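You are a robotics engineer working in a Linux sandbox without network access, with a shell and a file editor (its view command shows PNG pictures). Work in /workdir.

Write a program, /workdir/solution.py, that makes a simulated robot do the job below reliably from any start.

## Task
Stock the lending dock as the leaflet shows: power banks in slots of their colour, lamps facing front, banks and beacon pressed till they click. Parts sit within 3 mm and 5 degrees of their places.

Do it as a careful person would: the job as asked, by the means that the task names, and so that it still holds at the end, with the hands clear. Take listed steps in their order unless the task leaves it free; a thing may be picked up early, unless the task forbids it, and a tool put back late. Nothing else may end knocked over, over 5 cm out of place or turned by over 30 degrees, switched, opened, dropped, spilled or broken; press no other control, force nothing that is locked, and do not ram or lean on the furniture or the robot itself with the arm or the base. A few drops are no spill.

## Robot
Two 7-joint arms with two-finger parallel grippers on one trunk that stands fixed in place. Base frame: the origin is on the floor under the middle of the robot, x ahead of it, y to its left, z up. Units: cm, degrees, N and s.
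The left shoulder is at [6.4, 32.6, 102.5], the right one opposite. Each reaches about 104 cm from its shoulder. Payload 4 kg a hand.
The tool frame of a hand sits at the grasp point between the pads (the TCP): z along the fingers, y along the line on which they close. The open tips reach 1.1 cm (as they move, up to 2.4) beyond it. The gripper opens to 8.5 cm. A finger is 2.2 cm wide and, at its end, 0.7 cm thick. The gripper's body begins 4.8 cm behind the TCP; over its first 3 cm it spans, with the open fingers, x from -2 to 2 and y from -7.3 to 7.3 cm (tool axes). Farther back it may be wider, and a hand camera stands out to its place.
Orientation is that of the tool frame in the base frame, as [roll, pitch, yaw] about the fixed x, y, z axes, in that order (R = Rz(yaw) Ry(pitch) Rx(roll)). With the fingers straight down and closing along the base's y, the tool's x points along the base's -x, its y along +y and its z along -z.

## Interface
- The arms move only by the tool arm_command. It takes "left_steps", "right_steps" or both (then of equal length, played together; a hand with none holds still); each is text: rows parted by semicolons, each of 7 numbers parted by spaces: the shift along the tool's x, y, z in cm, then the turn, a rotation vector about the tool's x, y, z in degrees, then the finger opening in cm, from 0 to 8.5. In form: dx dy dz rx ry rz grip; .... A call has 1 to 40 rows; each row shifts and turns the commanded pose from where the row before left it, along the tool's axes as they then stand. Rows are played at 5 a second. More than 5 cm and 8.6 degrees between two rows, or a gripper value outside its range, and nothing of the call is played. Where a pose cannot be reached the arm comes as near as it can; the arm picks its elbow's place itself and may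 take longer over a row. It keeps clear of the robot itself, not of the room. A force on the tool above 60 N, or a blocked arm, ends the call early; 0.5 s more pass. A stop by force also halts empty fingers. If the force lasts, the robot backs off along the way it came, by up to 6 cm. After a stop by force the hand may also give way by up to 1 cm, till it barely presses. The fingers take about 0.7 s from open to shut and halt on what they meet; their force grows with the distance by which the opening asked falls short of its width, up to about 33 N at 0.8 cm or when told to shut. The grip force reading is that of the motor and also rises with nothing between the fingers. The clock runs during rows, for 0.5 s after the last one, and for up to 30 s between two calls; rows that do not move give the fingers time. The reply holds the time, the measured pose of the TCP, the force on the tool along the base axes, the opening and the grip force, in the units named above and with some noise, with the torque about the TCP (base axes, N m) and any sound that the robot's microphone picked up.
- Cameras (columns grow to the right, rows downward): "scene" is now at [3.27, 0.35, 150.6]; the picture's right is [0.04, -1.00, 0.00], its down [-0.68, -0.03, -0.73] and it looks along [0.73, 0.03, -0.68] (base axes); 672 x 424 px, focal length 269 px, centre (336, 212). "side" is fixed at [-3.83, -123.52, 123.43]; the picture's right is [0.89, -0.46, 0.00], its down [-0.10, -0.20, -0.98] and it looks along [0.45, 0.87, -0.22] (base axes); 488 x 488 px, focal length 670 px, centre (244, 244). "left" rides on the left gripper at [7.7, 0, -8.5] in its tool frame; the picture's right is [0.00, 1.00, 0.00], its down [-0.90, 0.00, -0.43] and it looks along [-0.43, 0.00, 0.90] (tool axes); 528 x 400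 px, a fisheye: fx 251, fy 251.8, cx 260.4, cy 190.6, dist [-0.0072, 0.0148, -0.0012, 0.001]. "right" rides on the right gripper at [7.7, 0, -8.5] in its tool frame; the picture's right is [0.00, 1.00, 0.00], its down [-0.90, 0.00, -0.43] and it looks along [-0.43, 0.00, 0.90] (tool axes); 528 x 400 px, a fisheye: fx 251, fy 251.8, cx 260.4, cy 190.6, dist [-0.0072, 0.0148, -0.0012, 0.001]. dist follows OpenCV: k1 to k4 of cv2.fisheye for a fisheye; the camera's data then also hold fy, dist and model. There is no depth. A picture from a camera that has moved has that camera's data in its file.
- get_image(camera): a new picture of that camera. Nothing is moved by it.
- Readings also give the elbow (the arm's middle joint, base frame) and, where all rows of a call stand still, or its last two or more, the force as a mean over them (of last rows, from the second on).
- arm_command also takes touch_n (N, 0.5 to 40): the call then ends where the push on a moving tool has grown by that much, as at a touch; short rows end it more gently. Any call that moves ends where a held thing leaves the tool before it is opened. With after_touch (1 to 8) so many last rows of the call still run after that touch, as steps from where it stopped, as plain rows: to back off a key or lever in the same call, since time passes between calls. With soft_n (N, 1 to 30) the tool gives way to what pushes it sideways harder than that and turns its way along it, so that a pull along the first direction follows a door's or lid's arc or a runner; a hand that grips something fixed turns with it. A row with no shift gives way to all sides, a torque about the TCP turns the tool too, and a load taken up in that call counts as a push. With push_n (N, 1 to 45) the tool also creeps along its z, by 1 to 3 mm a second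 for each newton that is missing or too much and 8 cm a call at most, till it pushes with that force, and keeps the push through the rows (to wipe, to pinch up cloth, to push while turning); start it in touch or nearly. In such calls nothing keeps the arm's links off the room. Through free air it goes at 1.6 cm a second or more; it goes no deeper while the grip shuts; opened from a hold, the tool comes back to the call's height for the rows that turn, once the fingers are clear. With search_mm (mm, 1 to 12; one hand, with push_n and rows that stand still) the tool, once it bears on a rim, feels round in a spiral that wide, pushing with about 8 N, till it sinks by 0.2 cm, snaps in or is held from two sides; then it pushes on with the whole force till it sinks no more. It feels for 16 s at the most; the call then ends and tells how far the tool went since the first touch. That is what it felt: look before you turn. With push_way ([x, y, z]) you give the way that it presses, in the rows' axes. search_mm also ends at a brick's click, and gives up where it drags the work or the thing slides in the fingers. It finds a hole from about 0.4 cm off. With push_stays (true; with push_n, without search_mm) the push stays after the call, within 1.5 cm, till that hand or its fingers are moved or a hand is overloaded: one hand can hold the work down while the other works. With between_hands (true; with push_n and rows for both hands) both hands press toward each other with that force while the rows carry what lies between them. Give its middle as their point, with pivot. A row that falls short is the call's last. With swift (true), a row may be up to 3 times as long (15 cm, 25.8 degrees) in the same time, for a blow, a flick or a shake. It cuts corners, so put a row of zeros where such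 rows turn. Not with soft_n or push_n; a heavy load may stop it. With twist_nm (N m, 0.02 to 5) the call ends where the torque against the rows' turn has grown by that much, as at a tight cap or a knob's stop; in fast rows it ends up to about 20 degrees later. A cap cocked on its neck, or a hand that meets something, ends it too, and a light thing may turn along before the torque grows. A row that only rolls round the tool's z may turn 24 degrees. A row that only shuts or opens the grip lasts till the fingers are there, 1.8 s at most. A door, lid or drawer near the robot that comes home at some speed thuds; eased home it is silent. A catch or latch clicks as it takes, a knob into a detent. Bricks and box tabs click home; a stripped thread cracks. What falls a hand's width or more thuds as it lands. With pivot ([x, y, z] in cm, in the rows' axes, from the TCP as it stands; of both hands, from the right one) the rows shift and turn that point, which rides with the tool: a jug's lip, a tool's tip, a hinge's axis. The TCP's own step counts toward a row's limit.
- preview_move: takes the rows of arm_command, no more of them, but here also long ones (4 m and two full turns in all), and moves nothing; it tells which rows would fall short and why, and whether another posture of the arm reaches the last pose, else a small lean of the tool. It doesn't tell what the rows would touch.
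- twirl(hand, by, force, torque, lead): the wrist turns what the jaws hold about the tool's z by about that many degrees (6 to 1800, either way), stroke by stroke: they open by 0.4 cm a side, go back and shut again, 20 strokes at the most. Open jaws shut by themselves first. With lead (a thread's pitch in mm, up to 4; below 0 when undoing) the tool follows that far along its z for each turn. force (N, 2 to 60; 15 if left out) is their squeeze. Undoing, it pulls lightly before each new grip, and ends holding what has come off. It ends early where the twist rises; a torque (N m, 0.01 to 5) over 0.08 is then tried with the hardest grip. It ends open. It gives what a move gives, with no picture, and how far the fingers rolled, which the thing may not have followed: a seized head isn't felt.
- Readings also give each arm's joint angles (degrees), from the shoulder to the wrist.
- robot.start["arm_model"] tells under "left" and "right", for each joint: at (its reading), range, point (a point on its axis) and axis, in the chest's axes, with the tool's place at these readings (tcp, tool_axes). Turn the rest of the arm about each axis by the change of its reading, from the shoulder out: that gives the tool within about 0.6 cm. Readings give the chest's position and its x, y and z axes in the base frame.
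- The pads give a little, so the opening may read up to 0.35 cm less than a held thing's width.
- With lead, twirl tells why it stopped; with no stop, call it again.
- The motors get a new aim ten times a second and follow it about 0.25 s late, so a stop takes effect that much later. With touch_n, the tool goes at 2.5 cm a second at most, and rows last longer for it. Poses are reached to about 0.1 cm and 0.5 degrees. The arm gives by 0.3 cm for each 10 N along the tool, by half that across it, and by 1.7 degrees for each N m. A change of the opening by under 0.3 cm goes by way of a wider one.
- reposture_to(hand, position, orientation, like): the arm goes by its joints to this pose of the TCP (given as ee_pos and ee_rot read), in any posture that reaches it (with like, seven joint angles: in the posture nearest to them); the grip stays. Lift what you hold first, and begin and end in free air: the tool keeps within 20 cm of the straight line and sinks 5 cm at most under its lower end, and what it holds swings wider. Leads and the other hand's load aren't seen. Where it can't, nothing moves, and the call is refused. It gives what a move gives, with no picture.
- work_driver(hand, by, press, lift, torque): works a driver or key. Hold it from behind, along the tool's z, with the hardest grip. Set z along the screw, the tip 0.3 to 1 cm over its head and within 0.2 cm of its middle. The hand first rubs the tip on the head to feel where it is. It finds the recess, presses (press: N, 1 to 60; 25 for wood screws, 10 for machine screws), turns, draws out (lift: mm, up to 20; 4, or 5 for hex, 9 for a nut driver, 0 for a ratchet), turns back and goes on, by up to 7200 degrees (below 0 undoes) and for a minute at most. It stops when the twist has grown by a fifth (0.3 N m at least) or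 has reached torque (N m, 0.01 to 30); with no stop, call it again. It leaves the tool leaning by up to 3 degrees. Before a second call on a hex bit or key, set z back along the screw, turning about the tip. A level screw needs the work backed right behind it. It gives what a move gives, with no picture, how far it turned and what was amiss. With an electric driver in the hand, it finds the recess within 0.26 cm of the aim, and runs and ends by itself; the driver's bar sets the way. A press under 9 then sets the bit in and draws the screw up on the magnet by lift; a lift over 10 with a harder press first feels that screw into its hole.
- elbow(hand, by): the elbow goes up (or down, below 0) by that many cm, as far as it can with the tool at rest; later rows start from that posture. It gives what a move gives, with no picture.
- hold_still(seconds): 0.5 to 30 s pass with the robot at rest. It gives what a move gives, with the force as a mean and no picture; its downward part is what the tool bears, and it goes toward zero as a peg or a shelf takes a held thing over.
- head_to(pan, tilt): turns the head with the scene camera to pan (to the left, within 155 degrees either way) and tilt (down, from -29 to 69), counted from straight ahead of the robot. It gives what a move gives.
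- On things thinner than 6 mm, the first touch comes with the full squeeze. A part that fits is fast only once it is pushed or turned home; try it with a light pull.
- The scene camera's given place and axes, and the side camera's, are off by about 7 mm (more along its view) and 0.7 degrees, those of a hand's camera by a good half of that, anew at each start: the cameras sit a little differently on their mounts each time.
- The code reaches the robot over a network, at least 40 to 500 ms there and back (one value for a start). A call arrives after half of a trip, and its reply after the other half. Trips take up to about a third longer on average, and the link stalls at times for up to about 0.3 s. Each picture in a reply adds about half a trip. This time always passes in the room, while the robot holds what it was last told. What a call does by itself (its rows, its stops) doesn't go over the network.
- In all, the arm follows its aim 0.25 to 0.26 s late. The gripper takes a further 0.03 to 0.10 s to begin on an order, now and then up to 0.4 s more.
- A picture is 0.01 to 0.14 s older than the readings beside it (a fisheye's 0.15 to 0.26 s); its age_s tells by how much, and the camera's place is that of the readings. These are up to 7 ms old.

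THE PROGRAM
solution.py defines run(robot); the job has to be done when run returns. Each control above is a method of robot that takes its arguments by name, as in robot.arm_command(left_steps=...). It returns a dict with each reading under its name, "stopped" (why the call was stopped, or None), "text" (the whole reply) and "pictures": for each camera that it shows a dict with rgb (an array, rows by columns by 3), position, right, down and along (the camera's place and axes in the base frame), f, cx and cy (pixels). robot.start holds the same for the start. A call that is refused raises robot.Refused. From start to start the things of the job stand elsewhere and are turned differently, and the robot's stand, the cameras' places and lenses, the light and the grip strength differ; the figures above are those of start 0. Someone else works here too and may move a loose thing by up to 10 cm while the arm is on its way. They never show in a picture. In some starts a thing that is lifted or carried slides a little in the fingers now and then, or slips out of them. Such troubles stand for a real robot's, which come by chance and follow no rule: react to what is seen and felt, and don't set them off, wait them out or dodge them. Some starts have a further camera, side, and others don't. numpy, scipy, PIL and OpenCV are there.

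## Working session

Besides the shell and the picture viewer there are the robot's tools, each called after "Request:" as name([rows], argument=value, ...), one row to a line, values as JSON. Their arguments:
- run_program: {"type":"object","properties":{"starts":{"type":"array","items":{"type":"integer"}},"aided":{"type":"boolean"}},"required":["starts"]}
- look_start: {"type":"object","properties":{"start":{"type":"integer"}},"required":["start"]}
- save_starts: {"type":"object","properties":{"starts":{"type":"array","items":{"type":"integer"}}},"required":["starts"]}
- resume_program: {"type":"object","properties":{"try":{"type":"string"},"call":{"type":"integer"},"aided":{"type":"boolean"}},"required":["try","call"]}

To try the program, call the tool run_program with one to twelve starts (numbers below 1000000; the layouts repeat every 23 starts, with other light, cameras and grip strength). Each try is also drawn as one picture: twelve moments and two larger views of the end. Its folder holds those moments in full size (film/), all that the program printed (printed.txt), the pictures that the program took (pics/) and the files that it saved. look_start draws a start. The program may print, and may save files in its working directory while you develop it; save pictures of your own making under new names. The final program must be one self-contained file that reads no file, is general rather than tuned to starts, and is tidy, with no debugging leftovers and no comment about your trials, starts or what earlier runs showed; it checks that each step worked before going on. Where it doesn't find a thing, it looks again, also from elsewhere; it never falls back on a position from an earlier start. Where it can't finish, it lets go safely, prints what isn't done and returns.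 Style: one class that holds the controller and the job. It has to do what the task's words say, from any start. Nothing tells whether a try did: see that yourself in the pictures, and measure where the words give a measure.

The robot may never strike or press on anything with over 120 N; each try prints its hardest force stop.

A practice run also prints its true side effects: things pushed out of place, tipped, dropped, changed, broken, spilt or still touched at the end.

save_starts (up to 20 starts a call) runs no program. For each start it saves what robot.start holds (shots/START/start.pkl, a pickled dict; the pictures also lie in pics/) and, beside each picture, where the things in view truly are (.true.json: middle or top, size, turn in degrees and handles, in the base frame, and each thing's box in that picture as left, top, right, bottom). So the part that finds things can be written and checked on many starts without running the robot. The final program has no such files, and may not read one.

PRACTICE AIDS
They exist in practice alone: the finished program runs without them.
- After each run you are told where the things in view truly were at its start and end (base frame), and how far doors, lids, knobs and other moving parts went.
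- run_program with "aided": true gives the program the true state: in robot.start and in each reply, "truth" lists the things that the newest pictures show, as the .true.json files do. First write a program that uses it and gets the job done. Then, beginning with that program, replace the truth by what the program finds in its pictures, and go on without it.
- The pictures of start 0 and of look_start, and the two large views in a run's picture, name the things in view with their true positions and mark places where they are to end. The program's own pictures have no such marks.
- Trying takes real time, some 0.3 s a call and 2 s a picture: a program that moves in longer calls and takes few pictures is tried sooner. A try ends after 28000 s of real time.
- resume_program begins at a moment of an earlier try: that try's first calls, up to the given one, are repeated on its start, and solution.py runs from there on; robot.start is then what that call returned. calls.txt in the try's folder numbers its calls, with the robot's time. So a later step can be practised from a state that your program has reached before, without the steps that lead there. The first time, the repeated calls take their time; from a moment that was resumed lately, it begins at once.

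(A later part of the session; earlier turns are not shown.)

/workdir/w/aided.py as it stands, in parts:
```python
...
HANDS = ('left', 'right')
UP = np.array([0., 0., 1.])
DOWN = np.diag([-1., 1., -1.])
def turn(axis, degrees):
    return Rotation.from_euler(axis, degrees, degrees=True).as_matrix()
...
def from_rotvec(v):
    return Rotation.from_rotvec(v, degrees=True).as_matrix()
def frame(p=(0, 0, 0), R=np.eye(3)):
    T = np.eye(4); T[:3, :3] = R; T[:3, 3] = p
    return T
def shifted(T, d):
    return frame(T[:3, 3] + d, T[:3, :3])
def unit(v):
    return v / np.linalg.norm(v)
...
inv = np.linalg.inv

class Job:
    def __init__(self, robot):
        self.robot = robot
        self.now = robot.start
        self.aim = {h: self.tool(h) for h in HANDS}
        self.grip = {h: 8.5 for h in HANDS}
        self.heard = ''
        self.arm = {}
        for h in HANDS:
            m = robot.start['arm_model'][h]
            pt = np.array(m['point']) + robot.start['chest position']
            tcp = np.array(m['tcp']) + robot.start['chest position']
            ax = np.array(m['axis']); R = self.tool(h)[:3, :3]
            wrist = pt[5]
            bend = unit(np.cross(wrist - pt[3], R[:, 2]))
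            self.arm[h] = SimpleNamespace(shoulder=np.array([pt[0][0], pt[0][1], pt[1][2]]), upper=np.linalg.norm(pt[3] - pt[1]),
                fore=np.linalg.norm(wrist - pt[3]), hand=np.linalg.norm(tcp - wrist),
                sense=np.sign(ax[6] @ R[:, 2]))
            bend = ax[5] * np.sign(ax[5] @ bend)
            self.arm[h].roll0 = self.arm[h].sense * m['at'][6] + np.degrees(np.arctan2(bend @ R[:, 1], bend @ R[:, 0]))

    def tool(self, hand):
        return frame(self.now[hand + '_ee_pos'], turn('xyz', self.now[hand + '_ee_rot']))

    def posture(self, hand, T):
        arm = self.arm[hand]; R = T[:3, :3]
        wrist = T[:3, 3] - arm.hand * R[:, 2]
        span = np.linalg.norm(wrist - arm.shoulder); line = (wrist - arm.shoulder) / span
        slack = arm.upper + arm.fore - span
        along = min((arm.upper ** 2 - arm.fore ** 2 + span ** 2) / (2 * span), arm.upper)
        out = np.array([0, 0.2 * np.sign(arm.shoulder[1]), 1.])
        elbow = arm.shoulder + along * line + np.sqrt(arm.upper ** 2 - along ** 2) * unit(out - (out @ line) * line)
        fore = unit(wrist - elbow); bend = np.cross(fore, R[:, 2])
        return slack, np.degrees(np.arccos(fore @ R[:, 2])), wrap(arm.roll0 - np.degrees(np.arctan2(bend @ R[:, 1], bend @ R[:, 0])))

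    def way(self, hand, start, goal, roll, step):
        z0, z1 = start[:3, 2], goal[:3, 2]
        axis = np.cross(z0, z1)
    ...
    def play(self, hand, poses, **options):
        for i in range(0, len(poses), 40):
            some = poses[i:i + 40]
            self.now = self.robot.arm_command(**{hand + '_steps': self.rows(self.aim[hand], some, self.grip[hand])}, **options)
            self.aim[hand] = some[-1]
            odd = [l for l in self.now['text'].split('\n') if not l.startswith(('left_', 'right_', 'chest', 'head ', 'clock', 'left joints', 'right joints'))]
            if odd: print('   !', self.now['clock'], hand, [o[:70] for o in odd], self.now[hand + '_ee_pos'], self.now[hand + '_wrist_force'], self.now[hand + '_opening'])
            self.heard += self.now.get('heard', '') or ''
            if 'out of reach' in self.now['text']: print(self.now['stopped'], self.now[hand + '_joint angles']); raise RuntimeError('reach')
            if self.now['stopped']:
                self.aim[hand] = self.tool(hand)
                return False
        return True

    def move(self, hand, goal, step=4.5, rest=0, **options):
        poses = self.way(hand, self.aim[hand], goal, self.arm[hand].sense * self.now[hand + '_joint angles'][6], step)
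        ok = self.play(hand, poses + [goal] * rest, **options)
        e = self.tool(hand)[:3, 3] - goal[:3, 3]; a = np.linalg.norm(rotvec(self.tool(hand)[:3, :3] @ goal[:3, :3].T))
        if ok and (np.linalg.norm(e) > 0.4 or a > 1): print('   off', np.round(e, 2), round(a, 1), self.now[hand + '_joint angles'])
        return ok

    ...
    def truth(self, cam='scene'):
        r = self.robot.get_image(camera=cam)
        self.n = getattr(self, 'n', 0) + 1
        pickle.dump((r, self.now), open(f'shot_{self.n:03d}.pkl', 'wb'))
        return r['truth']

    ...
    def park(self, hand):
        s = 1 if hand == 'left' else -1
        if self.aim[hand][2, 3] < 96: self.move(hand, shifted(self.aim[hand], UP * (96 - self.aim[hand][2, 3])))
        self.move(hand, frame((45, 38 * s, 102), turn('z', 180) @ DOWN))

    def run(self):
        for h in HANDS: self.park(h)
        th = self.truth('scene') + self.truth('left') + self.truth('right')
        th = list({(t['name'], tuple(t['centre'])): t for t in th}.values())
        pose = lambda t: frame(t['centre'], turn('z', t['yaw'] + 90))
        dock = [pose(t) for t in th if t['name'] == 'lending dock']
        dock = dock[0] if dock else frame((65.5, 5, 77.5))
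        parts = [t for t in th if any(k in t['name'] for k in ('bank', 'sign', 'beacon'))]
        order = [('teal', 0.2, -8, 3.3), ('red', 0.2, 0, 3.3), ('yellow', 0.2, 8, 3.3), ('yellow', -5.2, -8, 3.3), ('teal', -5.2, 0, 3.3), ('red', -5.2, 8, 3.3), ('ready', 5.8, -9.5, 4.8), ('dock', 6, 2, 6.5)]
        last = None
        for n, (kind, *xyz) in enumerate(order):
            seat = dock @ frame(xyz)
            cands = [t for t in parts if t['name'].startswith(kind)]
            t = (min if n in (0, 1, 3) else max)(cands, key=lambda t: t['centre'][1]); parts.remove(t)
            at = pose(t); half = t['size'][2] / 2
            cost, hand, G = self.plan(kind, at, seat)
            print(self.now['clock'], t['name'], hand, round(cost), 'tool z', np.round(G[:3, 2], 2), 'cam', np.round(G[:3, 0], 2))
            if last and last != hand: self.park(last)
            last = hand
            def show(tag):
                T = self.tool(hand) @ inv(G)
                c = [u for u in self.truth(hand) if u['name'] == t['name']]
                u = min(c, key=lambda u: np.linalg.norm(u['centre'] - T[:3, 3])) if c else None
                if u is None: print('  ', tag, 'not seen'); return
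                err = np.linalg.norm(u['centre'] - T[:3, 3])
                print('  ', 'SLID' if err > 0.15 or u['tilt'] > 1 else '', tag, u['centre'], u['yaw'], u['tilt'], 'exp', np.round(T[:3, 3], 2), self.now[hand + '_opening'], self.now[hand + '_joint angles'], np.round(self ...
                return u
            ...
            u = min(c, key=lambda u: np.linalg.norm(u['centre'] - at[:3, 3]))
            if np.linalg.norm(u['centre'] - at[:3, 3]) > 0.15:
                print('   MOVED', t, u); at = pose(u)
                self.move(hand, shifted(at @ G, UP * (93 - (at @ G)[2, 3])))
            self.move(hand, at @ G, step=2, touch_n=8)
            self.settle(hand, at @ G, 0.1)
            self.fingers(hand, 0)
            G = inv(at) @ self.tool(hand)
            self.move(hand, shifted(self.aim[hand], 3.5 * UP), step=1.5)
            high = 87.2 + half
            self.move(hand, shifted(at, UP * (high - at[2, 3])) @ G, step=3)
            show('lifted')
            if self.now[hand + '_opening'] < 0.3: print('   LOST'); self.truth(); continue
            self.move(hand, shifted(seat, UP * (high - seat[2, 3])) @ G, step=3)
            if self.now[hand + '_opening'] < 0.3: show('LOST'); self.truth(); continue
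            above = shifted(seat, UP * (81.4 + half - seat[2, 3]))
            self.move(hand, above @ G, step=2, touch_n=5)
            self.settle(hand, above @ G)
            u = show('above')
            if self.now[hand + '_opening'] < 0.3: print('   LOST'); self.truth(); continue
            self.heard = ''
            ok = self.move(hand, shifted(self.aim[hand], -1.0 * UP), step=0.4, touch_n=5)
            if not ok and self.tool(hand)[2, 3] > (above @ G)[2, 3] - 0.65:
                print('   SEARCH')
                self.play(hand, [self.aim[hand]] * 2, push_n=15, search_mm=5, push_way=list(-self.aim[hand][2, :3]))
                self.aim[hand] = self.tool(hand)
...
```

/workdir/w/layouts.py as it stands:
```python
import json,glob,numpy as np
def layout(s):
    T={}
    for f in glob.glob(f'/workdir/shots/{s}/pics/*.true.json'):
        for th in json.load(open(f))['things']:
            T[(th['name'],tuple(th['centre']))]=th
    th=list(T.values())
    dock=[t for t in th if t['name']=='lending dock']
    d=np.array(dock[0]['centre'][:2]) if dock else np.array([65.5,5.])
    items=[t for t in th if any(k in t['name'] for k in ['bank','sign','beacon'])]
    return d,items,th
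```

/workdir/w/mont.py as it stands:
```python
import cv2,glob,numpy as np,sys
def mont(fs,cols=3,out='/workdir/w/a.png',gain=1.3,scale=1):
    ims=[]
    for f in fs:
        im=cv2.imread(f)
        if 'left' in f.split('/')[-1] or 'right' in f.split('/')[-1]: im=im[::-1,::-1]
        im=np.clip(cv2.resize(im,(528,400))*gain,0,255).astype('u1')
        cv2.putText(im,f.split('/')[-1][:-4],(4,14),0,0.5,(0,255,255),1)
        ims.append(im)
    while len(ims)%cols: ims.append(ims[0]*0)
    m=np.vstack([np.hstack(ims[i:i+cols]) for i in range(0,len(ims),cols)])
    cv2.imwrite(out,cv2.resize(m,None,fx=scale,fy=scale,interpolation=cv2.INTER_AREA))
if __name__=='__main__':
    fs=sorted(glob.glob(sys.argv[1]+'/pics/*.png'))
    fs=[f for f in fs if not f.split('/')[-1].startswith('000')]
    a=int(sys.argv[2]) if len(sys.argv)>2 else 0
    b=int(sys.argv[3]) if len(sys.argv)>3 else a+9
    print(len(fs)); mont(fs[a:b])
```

View /workdir/w/a.png

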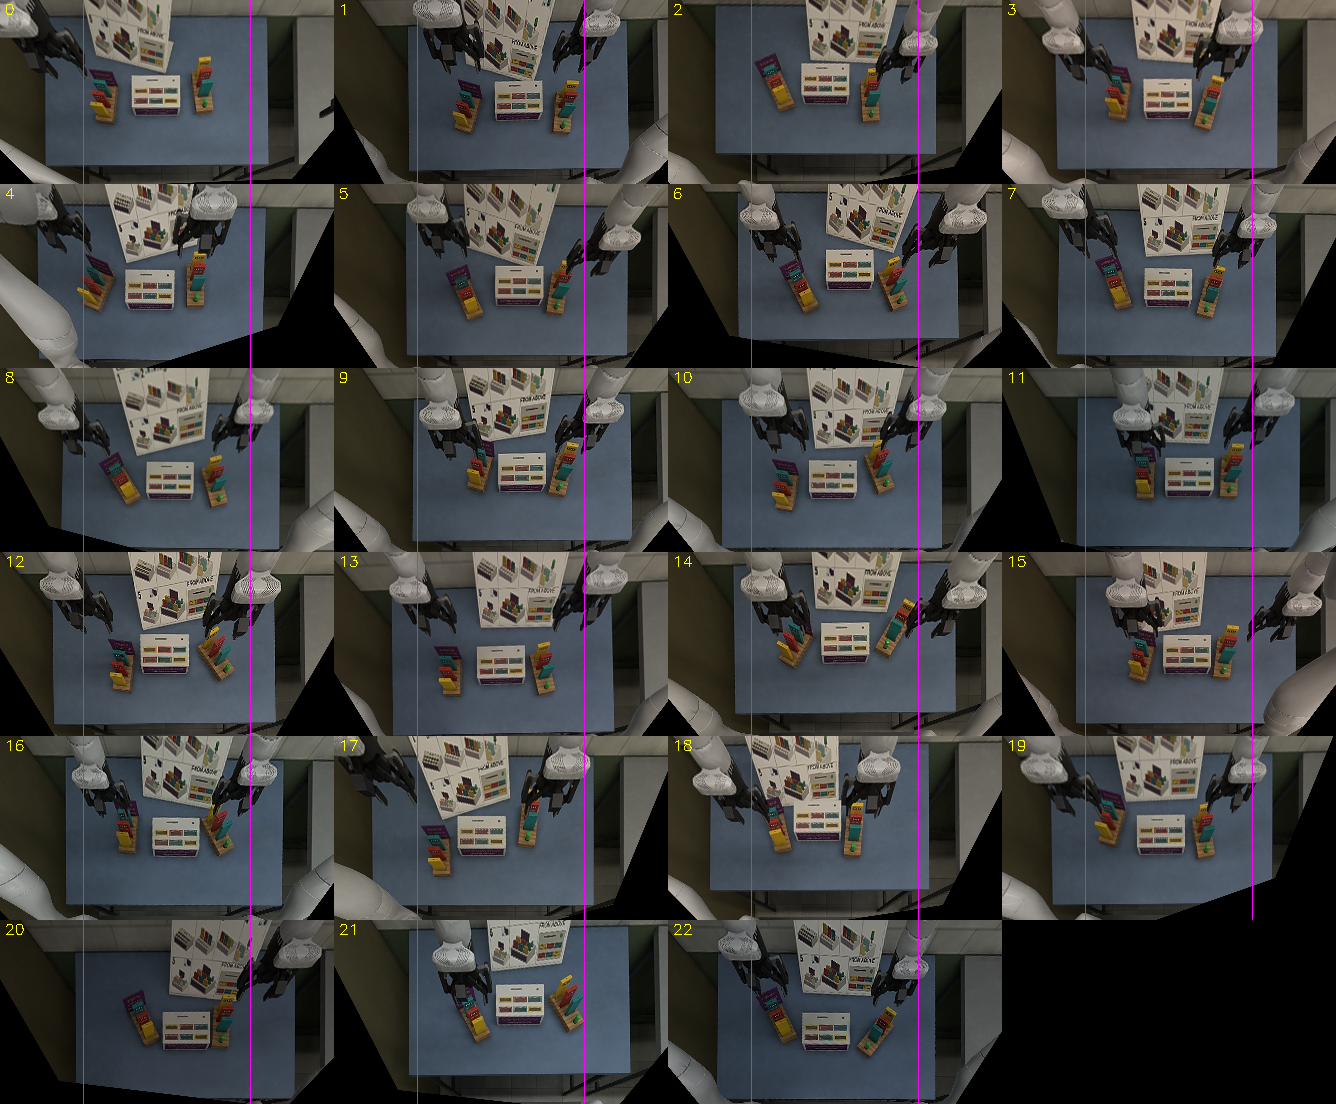

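```bash
cd /workdir; python3 - <<'EOF'
import sys; sys.path.insert(0,'w')
from layouts import *
tab={}
for s in range(23):
    d,items,th=layout(s)
    sg=[t for t in items if 'sign' in t['name']][0]
    tab[tuple(sg['centre'][:2])]=([float(x) for x in d],[{k:t[k] for k in ('name','centre','size','yaw','tilt')} for t in items])
s=open('w/aided.py').read()
s=s.replace("class Job:","TAB="+repr(tab)+"\nLOG=open('log.txt','w')\ndef print(*a): LOG.write(' '.join(map(str,a))+'\\n'); LOG.flush()\nclass Job:")
a=s.index("        for h in HANDS: self.park(h)"); b=s.index("        order = [")
s=s[:a]+'''        for h in HANDS:
            sg = 1 if h == 'left' else -1
            self.move(h, frame((38, 42 * sg, 104), DOWN))
            j = self.now[h + '_joint angles']
            self.now = self.robot.reposture_to(hand=h, position=[38, 42 * sg, 104], orientation=[180, 0, 180 + 90 * 1], like=[-15, 15, 0, 95, 0, 70, 75 * sg])
            self.aim[h] = self.tool(h)
            print('reposture', j, self.now[h + '_joint angles'], self.now[h + '_elbow'], self.now['clock'])
        self.now = self.robot.head_to(pan=0, tilt=50)
        self.truth('scene')
        pose = lambda t: frame(t['centre'], turn('z', t['yaw'] + 90))
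        sg = [t for t in self.robot.start['truth'] if t['name'] == 'dock sign'][0]
        d, parts = TAB[tuple(sg['centre'][:2])]
        dock = frame((*d, 77.5))
        for h in ('left', 'right'):
            sg = 1 if h == 'left' else -1
            top = dock[:3, 3] + (-1, 0, 3.5)
            for spin, lean in ((10, (0, 0)), (100, (20, 0)), (190, (20, 15)), (270, (0, 20))):
                home = unit((self.arm[h].shoulder - top) * (1, 1, 0))
                for extra in range(0, 40, 4):
                    l = np.array([-lean[0], sg * lean[1], 0]) + extra * home
                    R = from_rotvec(np.cross(UP, l)) @ turn('z', spin) @ DOWN
                    T = frame(top - R @ (2.4, 0, 16), R)
                    slack, bend, roll = self.posture(h, T)
                    if slack > 4 and bend < 100: break
                print('view', np.round(T[:3, 3]), np.round(l), np.round((slack, bend, roll)))
                self.move(h, T, rest=1)
                self.truth(h)
            self.park(h)
'''+s[b:]
s=s.replace("frame((45, 38 * s, 102), turn('z', 180) @ DOWN)","frame((38, 42 * s, 104), turn('z', 90) @ DOWN)")
s=s.replace("""        for n, (kind, *xyz) in enumerate(order):
""","""        todo = list(enumerate(order)); again = None
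        while todo:
            n, (kind, *xyz) = job = todo.pop(0)
""")
s=s.replace("""            at = pose(t); half""","""            def lost():
                print('   LOST', self.now['clock'], self.now[hand + '_ee_pos'])
                self.grip[hand] = 8.5; self.move(hand, shifted(self.aim[hand], UP * (99 - self.aim[hand][2, 3])), rest=3)
                c = [u for u in self.truth(hand) + self.truth() if u['name'] == t['name']]
                u = min(c, key=lambda u: np.linalg.norm(np.subtract(u['centre'], self.now[hand + '_ee_pos'])))
                print('   LIES', u)
                if u['tilt'] < 6: parts.append(u); todo.insert(0, job)
            at = pose(t); half""")
s=s.replace("""            self.move(hand, shifted(self.aim[hand], 3.5 * UP), step=1.5)
""","""            self.move(hand, shifted(self.aim[hand], 3.5 * UP), step=1.5)
            if self.now[hand + '_opening'] < 0.3: lost(); continue
""")
s=s.replace("print('   LOST'); self.truth(); continue","lost(); continue").replace("show('LOST'); self.truth(); continue","lost(); continue")
s=s.replace("""            self.move(hand, above @ G, step=2, touch_n=5)
""","""            self.move(hand, shifted(above, 1.5 * UP) @ G, step=2, touch_n=5)
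            u = show('high')
            if self.now[hand + '_opening'] < 0.3: lost(); continue
            if u and np.linalg.norm(u['centre'] - (self.tool(hand) @ inv(G))[:3, 3]) > 0.15:
                T = self.tool(hand) @ inv(G); T[:3, 3] = u['centre']; G = inv(T) @ self.tool(hand)
            self.move(hand, above @ G, step=2, touch_n=5)
""")
s=s.replace("('ready', 5.8, -9.5, 4.8), ('dock', 6, 2, 6.5)","('ready', 5.8, -9.5, 4.8), ('dock', 6, 2, 6.7)")
s=s.replace("'clock', 'left joints'","'clock', 'stops so', 'left joints'")
s=s.replace("            show('lifted')\n","")
open('w/aided2.py','w').write(s)
EOF
cp w/aided2.py solution.py
```

```text
(no output)
```

Request:
run_program(starts=[0,2,6,7,8,9,14,18,20,21], aided=true)

```text
start 0: the program ran to its end; ended at 387 s after 200 calls; force stops 0; side effects: none; picture: runs/008_start0/film.png
truly, at the start (base frame, cm): dock sign middle [72.3, 32.5, 80.3], turned -97.0 degrees; red power bank middle [72.2, -20.8, 80.2], turned -83.0 degrees; teal power bank middle [66.5, 33.2, 80.2], turned -97.0 degrees; yellow power bank middle [55.1, 34.6, 80.2], turned 83.0 degrees; yellow power bank middle [77.8, -20.1, 80.2], turned -83.0 degrees; red power bank middle [60.8, 33.9, 80.2], turned -97.0 degrees; teal power bank middle [66.5, -21.5, 80.2], turned 97.0 degrees; ready beacon middle [60.6, -22.2, 78.5], turned -83.0 degrees; returns rack middle [63.6, 33.6, 75.6], turned -97.0 degrees
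truly, at the end (base frame, cm): dock sign middle [71.5, 6.9, 84.2], turned -90.0 degrees; red power bank middle [65.7, 5.0, 80.8], turned -90.0 degrees; teal power bank middle [60.3, 5.0, 80.8], turned -90.0 degrees; yellow power bank middle [65.7, 13.0, 80.8], turned -90.0 degrees; yellow power bank middle [60.3, -3.0, 80.8], turned -90.0 degrees; red power bank middle [60.3, 13.0, 80.8], turned -90.0 degrees; teal power bank middle [65.7, -3.0, 80.8], turned -90.0 degrees; ready beacon middle [71.3, -4.5, 82.3], turned -90.0 degrees; returns rack middle [63.6, 33.6, 75.6], turned -97.0 degrees

start 2: the program ran to its end; ended at 436 s after 200 calls; force stops 0; side effects: none; picture: runs/008_start2/film.png
truly, at the start (base frame, cm): dock sign middle [77.1, 35.6, 80.3], turned -66.0 degrees; red power bank middle [65.2, -20.3, 80.2], turned -86.0 degrees; teal power bank middle [71.7, 33.2, 80.2], turned -66.0 degrees; yellow power bank middle [61.3, 28.6, 80.2], turned 114.0 degrees; yellow power bank middle [70.8, -19.9, 80.2], turned -86.0 degrees; red power bank middle [66.5, 30.9, 80.2], turned -66.0 degrees; teal power bank middle [59.5, -20.6, 80.2], turned 94.0 degrees; ready beacon middle [53.5, -21.0, 78.5], turned -86.0 degrees; returns rack middle [62.3, -20.4, 75.6], turned -86.0 degrees; lending dock middle [70.5, 5.0, 77.5], turned -90.0 degrees
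truly, at the end (base frame, cm): dock sign middle [76.5, 6.9, 84.2], turned -90.0 degrees; red power bank middle [70.7, 5.0, 80.8], turned -90.0 degrees; teal power bank middle [65.3, 5.0, 80.8], turned -90.0 degrees; yellow power bank middle [70.7, 13.0, 80.8], turned -90.0 degrees; yellow power bank middle [65.3, -3.0, 80.8], turned -90.0 degrees; red power bank middle [65.3, 13.0, 80.8], turned -90.0 degrees; teal power bank middle [70.7, -3.0, 80.8], turned -90.0 degrees; ready beacon middle [76.3, -4.5, 82.3], turned -90.0 degrees; returns rack middle [62.3, -20.4, 75.6], turned -86.0 degrees; returns rack middle [69.0, 32.0, 75.6], turned -66.0 degrees

start 6: the program ran to its end; ended at 395 s after 192 calls; force stops 0; side effects: none; picture: runs/008_start6/film.png
truly, at the start (base frame, cm): dock sign middle [67.9, 21.1, 80.3], turned -64.0 degrees; red power bank middle [63.6, -34.1, 80.2], turned -68.0 degrees; teal power bank middle [62.6, 18.5, 80.2], turned -64.0 degrees; yellow power bank middle [52.4, 13.5, 80.2], turned 116.0 degrees; yellow power bank middle [68.8, -32.0, 80.2], turned -68.0 degrees; red power bank middle [57.5, 16.0, 80.2], turned -64.0 degrees; teal power bank middle [58.3, -36.2, 80.2], turned 112.0 degrees; ready beacon middle [52.8, -38.4, 78.5], turned -68.0 degrees; returns rack middle [60.0, 17.2, 75.6], turned -64.0 degrees; returns rack middle [60.9, -35.2, 75.6], turned -68.0 degrees; lending dock middle [70.5, -10.0, 77.5], turned -90.0 degrees
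truly, at the end (base frame, cm): dock sign middle [76.7, -8.1, 84.2], turned -90.0 degrees; red power bank middle [70.7, -10.0, 80.8], turned -91.0 degrees; teal power bank middle [65.3, -10.0, 80.8], turned -90.0 degrees; yellow power bank middle [70.7, -2.0, 80.8], turned -90.0 degrees; yellow power bank middle [65.3, -18.0, 80.8], turned -90.0 degrees; red power bank middle [65.3, -2.0, 80.8], turned -90.0 degrees; teal power bank middle [70.7, -18.0, 80.8], turned -91.0 degrees; ready beacon middle [76.3, -19.5, 82.3], turned -90.0 degrees; returns rack middle [60.9, -35.2, 75.6], turned -68.0 degrees; returns rack middle [60.0, 17.2, 75.6], turned -64.0 degrees

start 7: the program ran to its end; ended at 444 s after 201 calls; force stops 0; side effects: none; picture: runs/008_start7/film.png
truly, at the start (base frame, cm): dock sign middle [69.9, 32.2, 80.3], turned -71.0 degrees; red power bank middle [59.9, -25.1, 80.2], turned -105.0 degrees; teal power bank middle [64.3, 30.3, 80.2], turned -71.0 degrees; yellow power bank middle [53.5, 26.6, 80.2], turned 109.0 degrees; yellow power bank middle [65.3, -26.5, 80.2], turned -105.0 degrees; red power bank middle [58.9, 28.5, 80.2], turned -71.0 degrees; teal power bank middle [54.4, -23.6, 80.2], turned 75.0 degrees; ready beacon middle [48.6, -22.1, 78.5], turned -105.0 degrees; returns rack middle [57.1, -24.3, 75.6], turned -105.0 degrees; returns rack middle [61.6, 29.4, 75.6], turned -71.0 degrees; lending dock middle [60.5, 0.0, 77.5], turned -90.0 degrees
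truly, at the end (base frame, cm): dock sign middle [66.5, 1.9, 84.2], turned -90.0 degrees; red power bank middle [60.7, 0.0, 80.8], turned -90.0 degrees; teal power bank middle [55.3, 0.0, 80.8], turned -90.0 degrees; yellow power bank middle [60.7, 8.0, 80.8], turned -90.0 degrees; yellow power bank middle [55.3, -8.0, 80.8], turned -90.0 degrees; red power bank middle [55.3, 8.0, 80.8], turned -90.0 degrees; teal power bank middle [60.7, -8.0, 80.8], turned -90.0 degrees; ready beacon middle [66.3, -9.5, 82.3], turned -101.0 degrees; returns rack middle [57.1, -24.3, 75.6], turned -105.0 degrees; returns rack middle [61.6, 29.4, 75.6], turned -71.0 degrees

start 8: the program ran to its end; ended at 419 s after 199 calls; force stops 0; side effects: none; picture: runs/008_start8/film.png
truly, at the start (base frame, cm): dock sign middle [62.2, 32.1, 80.3], turned -57.0 degrees; red power bank middle [56.8, -25.1, 80.2], turned -74.0 degrees; teal power bank middle [57.2, 28.9, 80.2], turned -57.0 degrees; yellow power bank middle [47.6, 22.7, 80.2], turned 123.0 degrees; yellow power bank middle [62.2, -23.6, 80.2], turned -74.0 degrees; red power bank middle [52.4, 25.8, 80.2], turned -57.0 degrees; teal power bank middle [51.3, -26.6, 80.2], turned 106.0 degrees; ready beacon middle [45.5, -28.2, 78.5], turned -74.0 degrees; returns rack middle [54.0, -25.9, 75.6], turned -74.0 degrees; returns rack middle [54.8, 27.3, 75.6], turned -57.0 degrees; lending dock middle [55.5, 0.0, 77.5], turned -90.0 degrees
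truly, at the end (base frame, cm): dock sign middle [61.5, 1.9, 84.2], turned -90.0 degrees; red power bank middle [55.7, 0.0, 80.8], turned -90.0 degrees; teal power bank middle [50.3, 0.0, 80.8], turned -90.0 degrees; yellow power bank middle [55.7, 8.0, 80.8], turned -90.0 degrees; yellow power bank middle [50.3, -8.0, 80.8], turned -90.0 degrees; red power bank middle [50.3, 8.0, 80.8], turned -90.0 degrees; teal power bank middle [55.7, -8.0, 80.8], turned -90.0 degrees; ready beacon middle [61.3, -9.5, 82.3], turned -91.0 degrees; returns rack middle [54.8, 27.3, 75.6], turned -57.0 degrees; returns rack middle [54.0, -25.9, 75.6], turned -74.0 degrees

start 9: the program ran to its end; ended at 389 s after 196 calls; force stops 0; side effects: none; picture: runs/008_start9/film.png
truly, at the start (base frame, cm): dock sign middle [72.2, 11.0, 80.3], turned -107.0 degrees; red power bank middle [63.1, -34.0, 80.2], turned -103.0 degrees; teal power bank middle [66.6, 12.7, 80.2], turned -107.0 degrees; yellow power bank middle [55.7, 16.0, 80.2], turned 73.0 degrees; yellow power bank middle [68.6, -35.2, 80.2], turned -103.0 degrees; red power bank middle [61.1, 14.3, 80.2], turned -107.0 degrees; teal power bank middle [57.6, -32.7, 80.2], turned 77.0 degrees; ready beacon middle [51.8, -31.3, 78.5], turned -103.0 degrees; returns rack middle [60.3, -33.3, 75.6], turned -103.0 degrees; lending dock middle [60.5, -10.0, 77.5], turned -90.0 degrees; returns rack middle [63.8, 13.5, 75.6], turned -107.0 degrees
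truly, at the end (base frame, cm): dock sign middle [69.3, 21.0, 76.2], turned -107.0 degrees; red power bank middle [60.7, -10.0, 80.8], turned -90.0 degrees; teal power bank middle [55.3, -10.0, 80.8], turned -90.0 degrees; yellow power bank middle [60.7, -2.0, 80.8], turned -90.0 degrees; yellow power bank middle [55.3, -18.0, 80.8], turned -90.0 degrees; red power bank middle [55.3, -2.0, 80.8], turned -90.0 degrees; teal power bank middle [60.7, -18.0, 80.8], turned -90.0 degrees; ready beacon middle [66.3, -19.5, 82.3], turned -90.0 degrees; returns rack middle [60.3, -33.3, 75.6], turned -103.0 degrees

start 14: the program ran to its end; ended at 440 s after 203 calls; force stops 0; side effects: none; picture: runs/008_start14/film.png
truly, at the start (base frame, cm): dock sign middle [73.4, 18.3, 80.3], turned -121.0 degrees; red power bank middle [74.0, -34.0, 80.2], turned -121.0 degrees; teal power bank middle [68.4, 21.3, 80.2], turned -121.0 degrees; yellow power bank middle [58.6, 27.2, 80.2], turned 59.0 degrees; yellow power bank middle [78.8, -36.9, 80.2], turned -121.0 degrees; red power bank middle [63.5, 24.3, 80.2], turned -121.0 degrees; teal power bank middle [69.2, -31.1, 80.2], turned 59.0 degrees; ready beacon middle [64.0, -28.0, 78.5], turned -121.0 degrees; returns rack middle [71.6, -32.6, 75.6], turned -121.0 degrees; returns rack middle [65.9, 22.8, 75.6], turned -121.0 degrees; lending dock middle [65.5, -5.0, 77.5], turned -90.0 degrees
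truly, at the end (base frame, cm): dock sign middle [71.5, -3.0, 84.2], turned -90.0 degrees; red power bank middle [65.7, -5.0, 80.8], turned -90.0 degrees; teal power bank middle [60.3, -5.0, 80.8], turned -90.0 degrees; yellow power bank middle [65.7, 3.0, 80.8], turned -90.0 degrees; yellow power bank middle [60.3, -13.0, 80.8], turned -90.0 degrees; red power bank middle [60.3, 3.0, 80.8], turned -90.0 degrees; teal power bank middle [65.7, -13.0, 80.8], turned -90.0 degrees; ready beacon middle [71.3, -14.5, 82.3], turned -90.0 degrees; returns rack middle [65.9, 22.8, 75.6], turned -121.0 degrees; returns rack middle [71.6, -32.6, 75.6], turned -121.0 degrees

start 18: the program ran to its end; ended at 414 s after 192 calls; force stops 0; side effects: none; picture: runs/008_start18/film.png
truly, at the start (base frame, cm): dock sign middle [74.9, 35.2, 80.3], turned -76.0 degrees; red power bank middle [66.2, -10.6, 80.2], turned -94.0 degrees; teal power bank middle [69.2, 33.8, 80.2], turned -76.0 degrees; yellow power bank middle [58.1, 31.0, 80.2], turned 104.0 degrees; yellow power bank middle [71.8, -11.0, 80.2], turned -94.0 degrees; red power bank middle [63.7, 32.4, 80.2], turned -76.0 degrees; teal power bank middle [60.6, -10.2, 80.2], turned 86.0 degrees; ready beacon middle [54.6, -9.7, 78.5], turned -94.0 degrees; returns rack middle [66.4, 33.1, 75.6], turned -76.0 degrees; returns rack middle [63.4, -10.4, 75.6], turned -94.0 degrees; lending dock middle [70.5, 10.0, 77.5], turned -90.0 degrees
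truly, at the end (base frame, cm): dock sign middle [76.5, 12.0, 84.2], turned -90.0 degrees; red power bank middle [70.7, 10.0, 80.8], turned -90.0 degrees; teal power bank middle [65.3, 10.0, 80.8], turned -90.0 degrees; yellow power bank middle [70.7, 18.0, 80.8], turned -90.0 degrees; yellow power bank middle [65.3, 2.0, 80.8], turned -90.0 degrees; red power bank middle [65.3, 18.0, 80.8], turned -90.0 degrees; teal power bank middle [70.7, 2.0, 80.8], turned -91.0 degrees; ready beacon middle [76.3, 0.5, 82.3], turned -91.0 degrees; returns rack middle [66.4, 33.1, 75.6], turned -76.0 degrees

start 20: the program ran to its end; ended at 430 s after 199 calls; force stops 0; side effects: none; picture: runs/008_start20/film.png
truly, at the start (base frame, cm): dock sign middle [69.3, 18.1, 80.3], turned -65.0 degrees; red power bank middle [62.2, -30.9, 80.2], turned -93.0 degrees; teal power bank middle [64.0, 15.6, 80.2], turned -65.0 degrees; yellow power bank middle [53.7, 10.7, 80.2], turned 115.0 degrees; yellow power bank middle [67.8, -31.1, 80.2], turned -93.0 degrees; red power bank middle [58.8, 13.2, 80.2], turned -65.0 degrees; teal power bank middle [56.5, -30.6, 80.2], turned 87.0 degrees; ready beacon middle [50.5, -30.3, 78.5], turned -93.0 degrees; returns rack middle [59.3, -30.7, 75.6], turned -93.0 degrees; lending dock middle [55.5, -10.0, 77.5], turned -90.0 degrees
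truly, at the end (base frame, cm): dock sign middle [61.5, -8.0, 84.2], turned -90.0 degrees; red power bank middle [55.7, -10.0, 80.8], turned -90.0 degrees; teal power bank middle [50.3, -10.0, 80.8], turned -90.0 degrees; yellow power bank middle [55.7, -2.0, 80.8], turned -90.0 degrees; yellow power bank middle [50.3, -18.0, 80.8], turned -90.0 degrees; red power bank middle [50.3, -2.0, 80.8], turned -90.0 degrees; teal power bank middle [55.7, -18.0, 80.8], turned -90.0 degrees; ready beacon middle [61.3, -19.5, 82.3], turned -90.0 degrees; returns rack middle [59.3, -30.7, 75.6], turned -93.0 degrees

start 21: the program ran to its end; ended at 410 s after 198 calls; force stops 0; side effects: none; picture: runs/008_start21/film.png
truly, at the start (base frame, cm): dock sign middle [71.5, 20.2, 80.3], turned -63.0 degrees; red power bank middle [71.5, -35.7, 80.2], turned -60.0 degrees; teal power bank middle [66.3, 17.5, 80.2], turned -63.0 degrees; yellow power bank middle [56.1, 12.3, 80.2], turned 117.0 degrees; yellow power bank middle [76.3, -32.9, 80.2], turned -60.0 degrees; red power bank middle [61.2, 14.9, 80.2], turned -63.0 degrees; teal power bank middle [66.6, -38.6, 80.2], turned 120.0 degrees; ready beacon middle [61.4, -41.6, 78.5], turned -60.0 degrees; returns rack middle [63.7, 16.1, 75.6], turned -63.0 degrees; lending dock middle [70.5, -10.0, 77.5], turned -90.0 degrees
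truly, at the end (base frame, cm): dock sign middle [76.5, -8.1, 84.2], turned -90.0 degrees; red power bank middle [70.7, -10.0, 80.8], turned -90.0 degrees; teal power bank middle [65.3, -10.0, 80.8], turned -90.0 degrees; yellow power bank middle [70.7, -2.0, 80.8], turned -90.0 degrees; yellow power bank middle [65.3, -18.0, 80.8], turned -90.0 degrees; red power bank middle [65.3, -2.0, 80.8], turned -90.0 degrees; teal power bank middle [70.7, -18.0, 80.8], turned -90.0 degrees; ready beacon middle [76.3, -19.5, 82.3], turned -86.0 degrees; returns rack middle [69.0, -37.2, 75.6], turned -60.0 degrees
```

```bash
cd /workdir; for d in runs/008*; do echo == $d; grep -E 'SLID|LOST|LIES|MOVED|SEARCH|reach|not seen|Error|left the tool' $d/log.txt | cut -c1-130 | head -9; grep -c 'pressed snap' $d/log.txt; done; grep -h repos runs/008_start0/log.txt runs/008_start20/log.txt
```

```text
== runs/008_start0
7
== runs/008_start14
7
== runs/008_start18
7
== runs/008_start2
   SEARCH
7
== runs/008_start20
7
== runs/008_start21
   SLID high [64.9, -10.2, 87.9] -90.0 0 exp [ 64.93 -10.23  88.53] 5.98 [44.5, 53.3, 7.9, 47.2, 7.2, 64.3, -42.5] [  6.  66. -50.
   SLID high [64.9, -2.2, 86.4] -90.0 1 exp [65.   -2.13 88.53] 6.01 [34.6, 51.5, 4.2, 48.4, 1.9, 71.4, -32.4] [  6.  72. -39.]
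   SLID high [76.3, -19.5, 85.1] -86.0 2 exp [ 76.26 -19.49  85.31] 2.43 [7.3, 59.0, -13.7, 45.0, 15.6, 67.6, -17.9] [ 6. 67. 18.]
   SLID above [76.3, -19.5, 84.1] -86.0 2 exp [ 76.32 -19.53  84.13] 2.43 [7.0, 59.4, -13.6, 46.0, 15.2, 66.0, -18.3] [ 6. 66. 18.
7
== runs/008_start6
7
== runs/008_start7
   SEARCH
   SLID high [66.0, -9.3, 85.4] -101.0 0 exp [66.11 -9.37 85.47] 2.48 [9.9, 58.3, -32.4, 51.1, 28.1, 76.6, -35.1] [ 7. 74. 27.]
7
== runs/008_start8
   SLID high [55.5, -7.9, 87.9] -90.0 0 exp [55.48 -7.91 88.3 ] 5.98 [-3.4, 58.5, -73.7, 71.8, 55.0, 86.2, 117.6] [  14.   69. -14
   SEARCH
7
== runs/008_start9
   SLID high [60.8, -18.0, 87.8] -90.0 1 exp [ 60.71 -17.98  88.42] 6.0 [4.3, 50.8, -24.3, 54.2, 15.0, 87.6, -23.6] [ 8. 87. 20.]
   SEARCH
   LOST 380.7 [72.08, 11.0, 96.88]
   LIES {'name': 'dock sign', 'centre': [69.3, 21.0, 76.2], 'size': [12.0, 0.6, 10.0], 'yaw': -107.0, 'tilt': 90, 'foot_top_z': [7
7
reposture [124.4, -4.4, 140.9, 104.3, 3.0, 72.1, -164.3] [-39.3, 5.6, -25.8, 102.4, 2.8, 72.5, 102.4] [8.64, 35.87, 144.23] 28.3
reposture [-13.1, 4.4, 2.8, 103.3, -0.2, 72.4, -164.0] [-23.9, 4.8, -8.9, 102.8, 1.1, 72.5, -75.5] [8.59, -34.99, 144.67] 35.3
reposture [6.7, 3.9, 24.6, 104.1, -1.6, 72.3, -161.6] [-37.9, 5.7, -24.0, 102.3, 2.3, 72.6, 103.0] [8.81, 35.83, 144.42] 16.3
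reposture [-27.3, 4.7, -12.6, 103.0, 1.3, 72.1, -165.4] [-24.3, 4.7, -8.9, 103.0, 0.6, 72.4, -74.6] [8.8, -34.94, 144.39] 36.4
```

```bash
cd /workdir; tail -6 runs/008_start9/log.txt | cut -c1-250; grep -B2 -A3 SEARCH runs/008_start{7,8,9,2}/log.txt -h | cut -c1-170; python3 -c "
import sys,glob; sys.path.insert(0,'w')
from mont import *
g=lambda s:sorted(glob.glob(f'runs/008_start{s}/pics/*.png'))
mont(g(9)[-4:]+g(7)[-7:-5]+g(7)[-4:-2]+g(21)[-3:-2])
"
```

```text
   off [-0.17  0.11  0.35] 0.4 [16.0, 67.9, -32.6, 41.2, 9.3, 53.3, 45.2]
   settle 2 [-0.04 -0.01  0.  ]
   off [-0.16 -0.01  0.4 ] 0.1 [19.1, 63.1, -31.7, 27.6, 8.4, 70.0, 42.5]
   LOST 380.7 [72.08, 11.0, 96.88]
   off [-0.13  0.06  0.56] 0.3 [20.5, 63.2, -31.3, 21.8, 8.3, 75.1, 42.3]
   LIES {'name': 'dock sign', 'centre': [69.3, 21.0, 76.2], 'size': [12.0, 0.6, 10.0], 'yaw': -107.0, 'tilt': 90, 'foot_top_z': [74.0, 78.4]}
    above [55.3, 8.0, 86.8] -90.0 0 exp [55.28  8.01 86.79] 6.01 [2.7, 48.4, -49.0, 74.2, 35.9, 72.8, 128.3] [ 15.  66. 146.]
   ! 353.7 left ['stopped in row 4 (left hand): the force on the tool changed by as much'] [55.3, 7.96, 90.46] [0.0, 0.0, -1.4] 6.01
   SEARCH
   ! 359.0 left ['the left tool went since the first touch: [-0.06, 0.03, -0.08]', 'heard: snap', 'stopped in row 2 (left hand): it sank and bears again, or is held from'
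   pressed snap [-0.1, 0.1, 1.0] [-0.04  0.02  0.04]
   open [-0.7, -0.8, 0.2] 6.73
--
    above [50.3, 7.9, 86.8] -90.0 0 exp [50.29  7.91 86.78] 5.98 [4.9, 41.3, -43.1, 84.7, 29.7, 65.7, 126.8] [ 19.  61. 141.]
   ! 333.7 left ['stopped in row 4 (left hand): the force on the tool changed by as much'] [50.3, 7.91, 90.3] [-0.3, 0.6, 1.0] 5.98
   SEARCH
   ! 338.3 left ['the left tool went since the first touch: [-0.07, 0.06, -5.37]', 'heard: snap', 'stopped in row 2 (left hand): it sank and bears again, or is held from'
   pressed snap [-0.3, 0.8, 1.0] [-0.02  0.03  0.06]
   open [-0.1, -0.1, -0.2] 6.72
--
    above [55.3, -10.2, 86.8] -90.0 0 exp [ 55.3  -10.06  86.83] 6.0 [41.7, 54.6, 2.3, 44.2, -2.2, 81.0, -39.9] [  5.  81. -45.]
   ! 289.3 left ['stopped in row 4 (left hand): the force on the tool changed by as much'] [55.39, -10.06, 90.49] [0.0, 0.6, -0.3] 6.0
   SEARCH
   ! 294.5 left ['the left tool went since the first touch: [-0.09, 0.08, -5.39]', 'heard: snap', 'stopped in row 2 (left hand): it sank and bears again, or is held from'
   pressed snap [0.5, 1.0, 0.6] [0.01 0.06 0.04]
   open [0.1, 0.0, 0.1] 6.7
--
    above [65.2, -3.0, 86.8] -90.0 0 exp [65.28 -3.   86.8 ] 6.01 [17.5, 55.4, -29.3, 48.2, 26.9, 77.2, -40.1] [ 6. 75. 34.]
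   ! 260.6 right ['stopped in row 4 (right hand): the force on the tool changed by as muc'] [65.28, -2.95, 90.55] [0.5, -0.1, -0.8] 6.01
   SEARCH
   ! 267.6 right ['the right tool went since the first touch: [0.05, -0.06, -0.08]', 'heard: snap', 'stopped in row 2 (right hand): it sank and bears again, or is held fr
   pressed snap [0.1, -0.9, 0.4] [ 0.05 -0.02  0.04]
   open [0.7, -0.6, 0.3] 6.73
```

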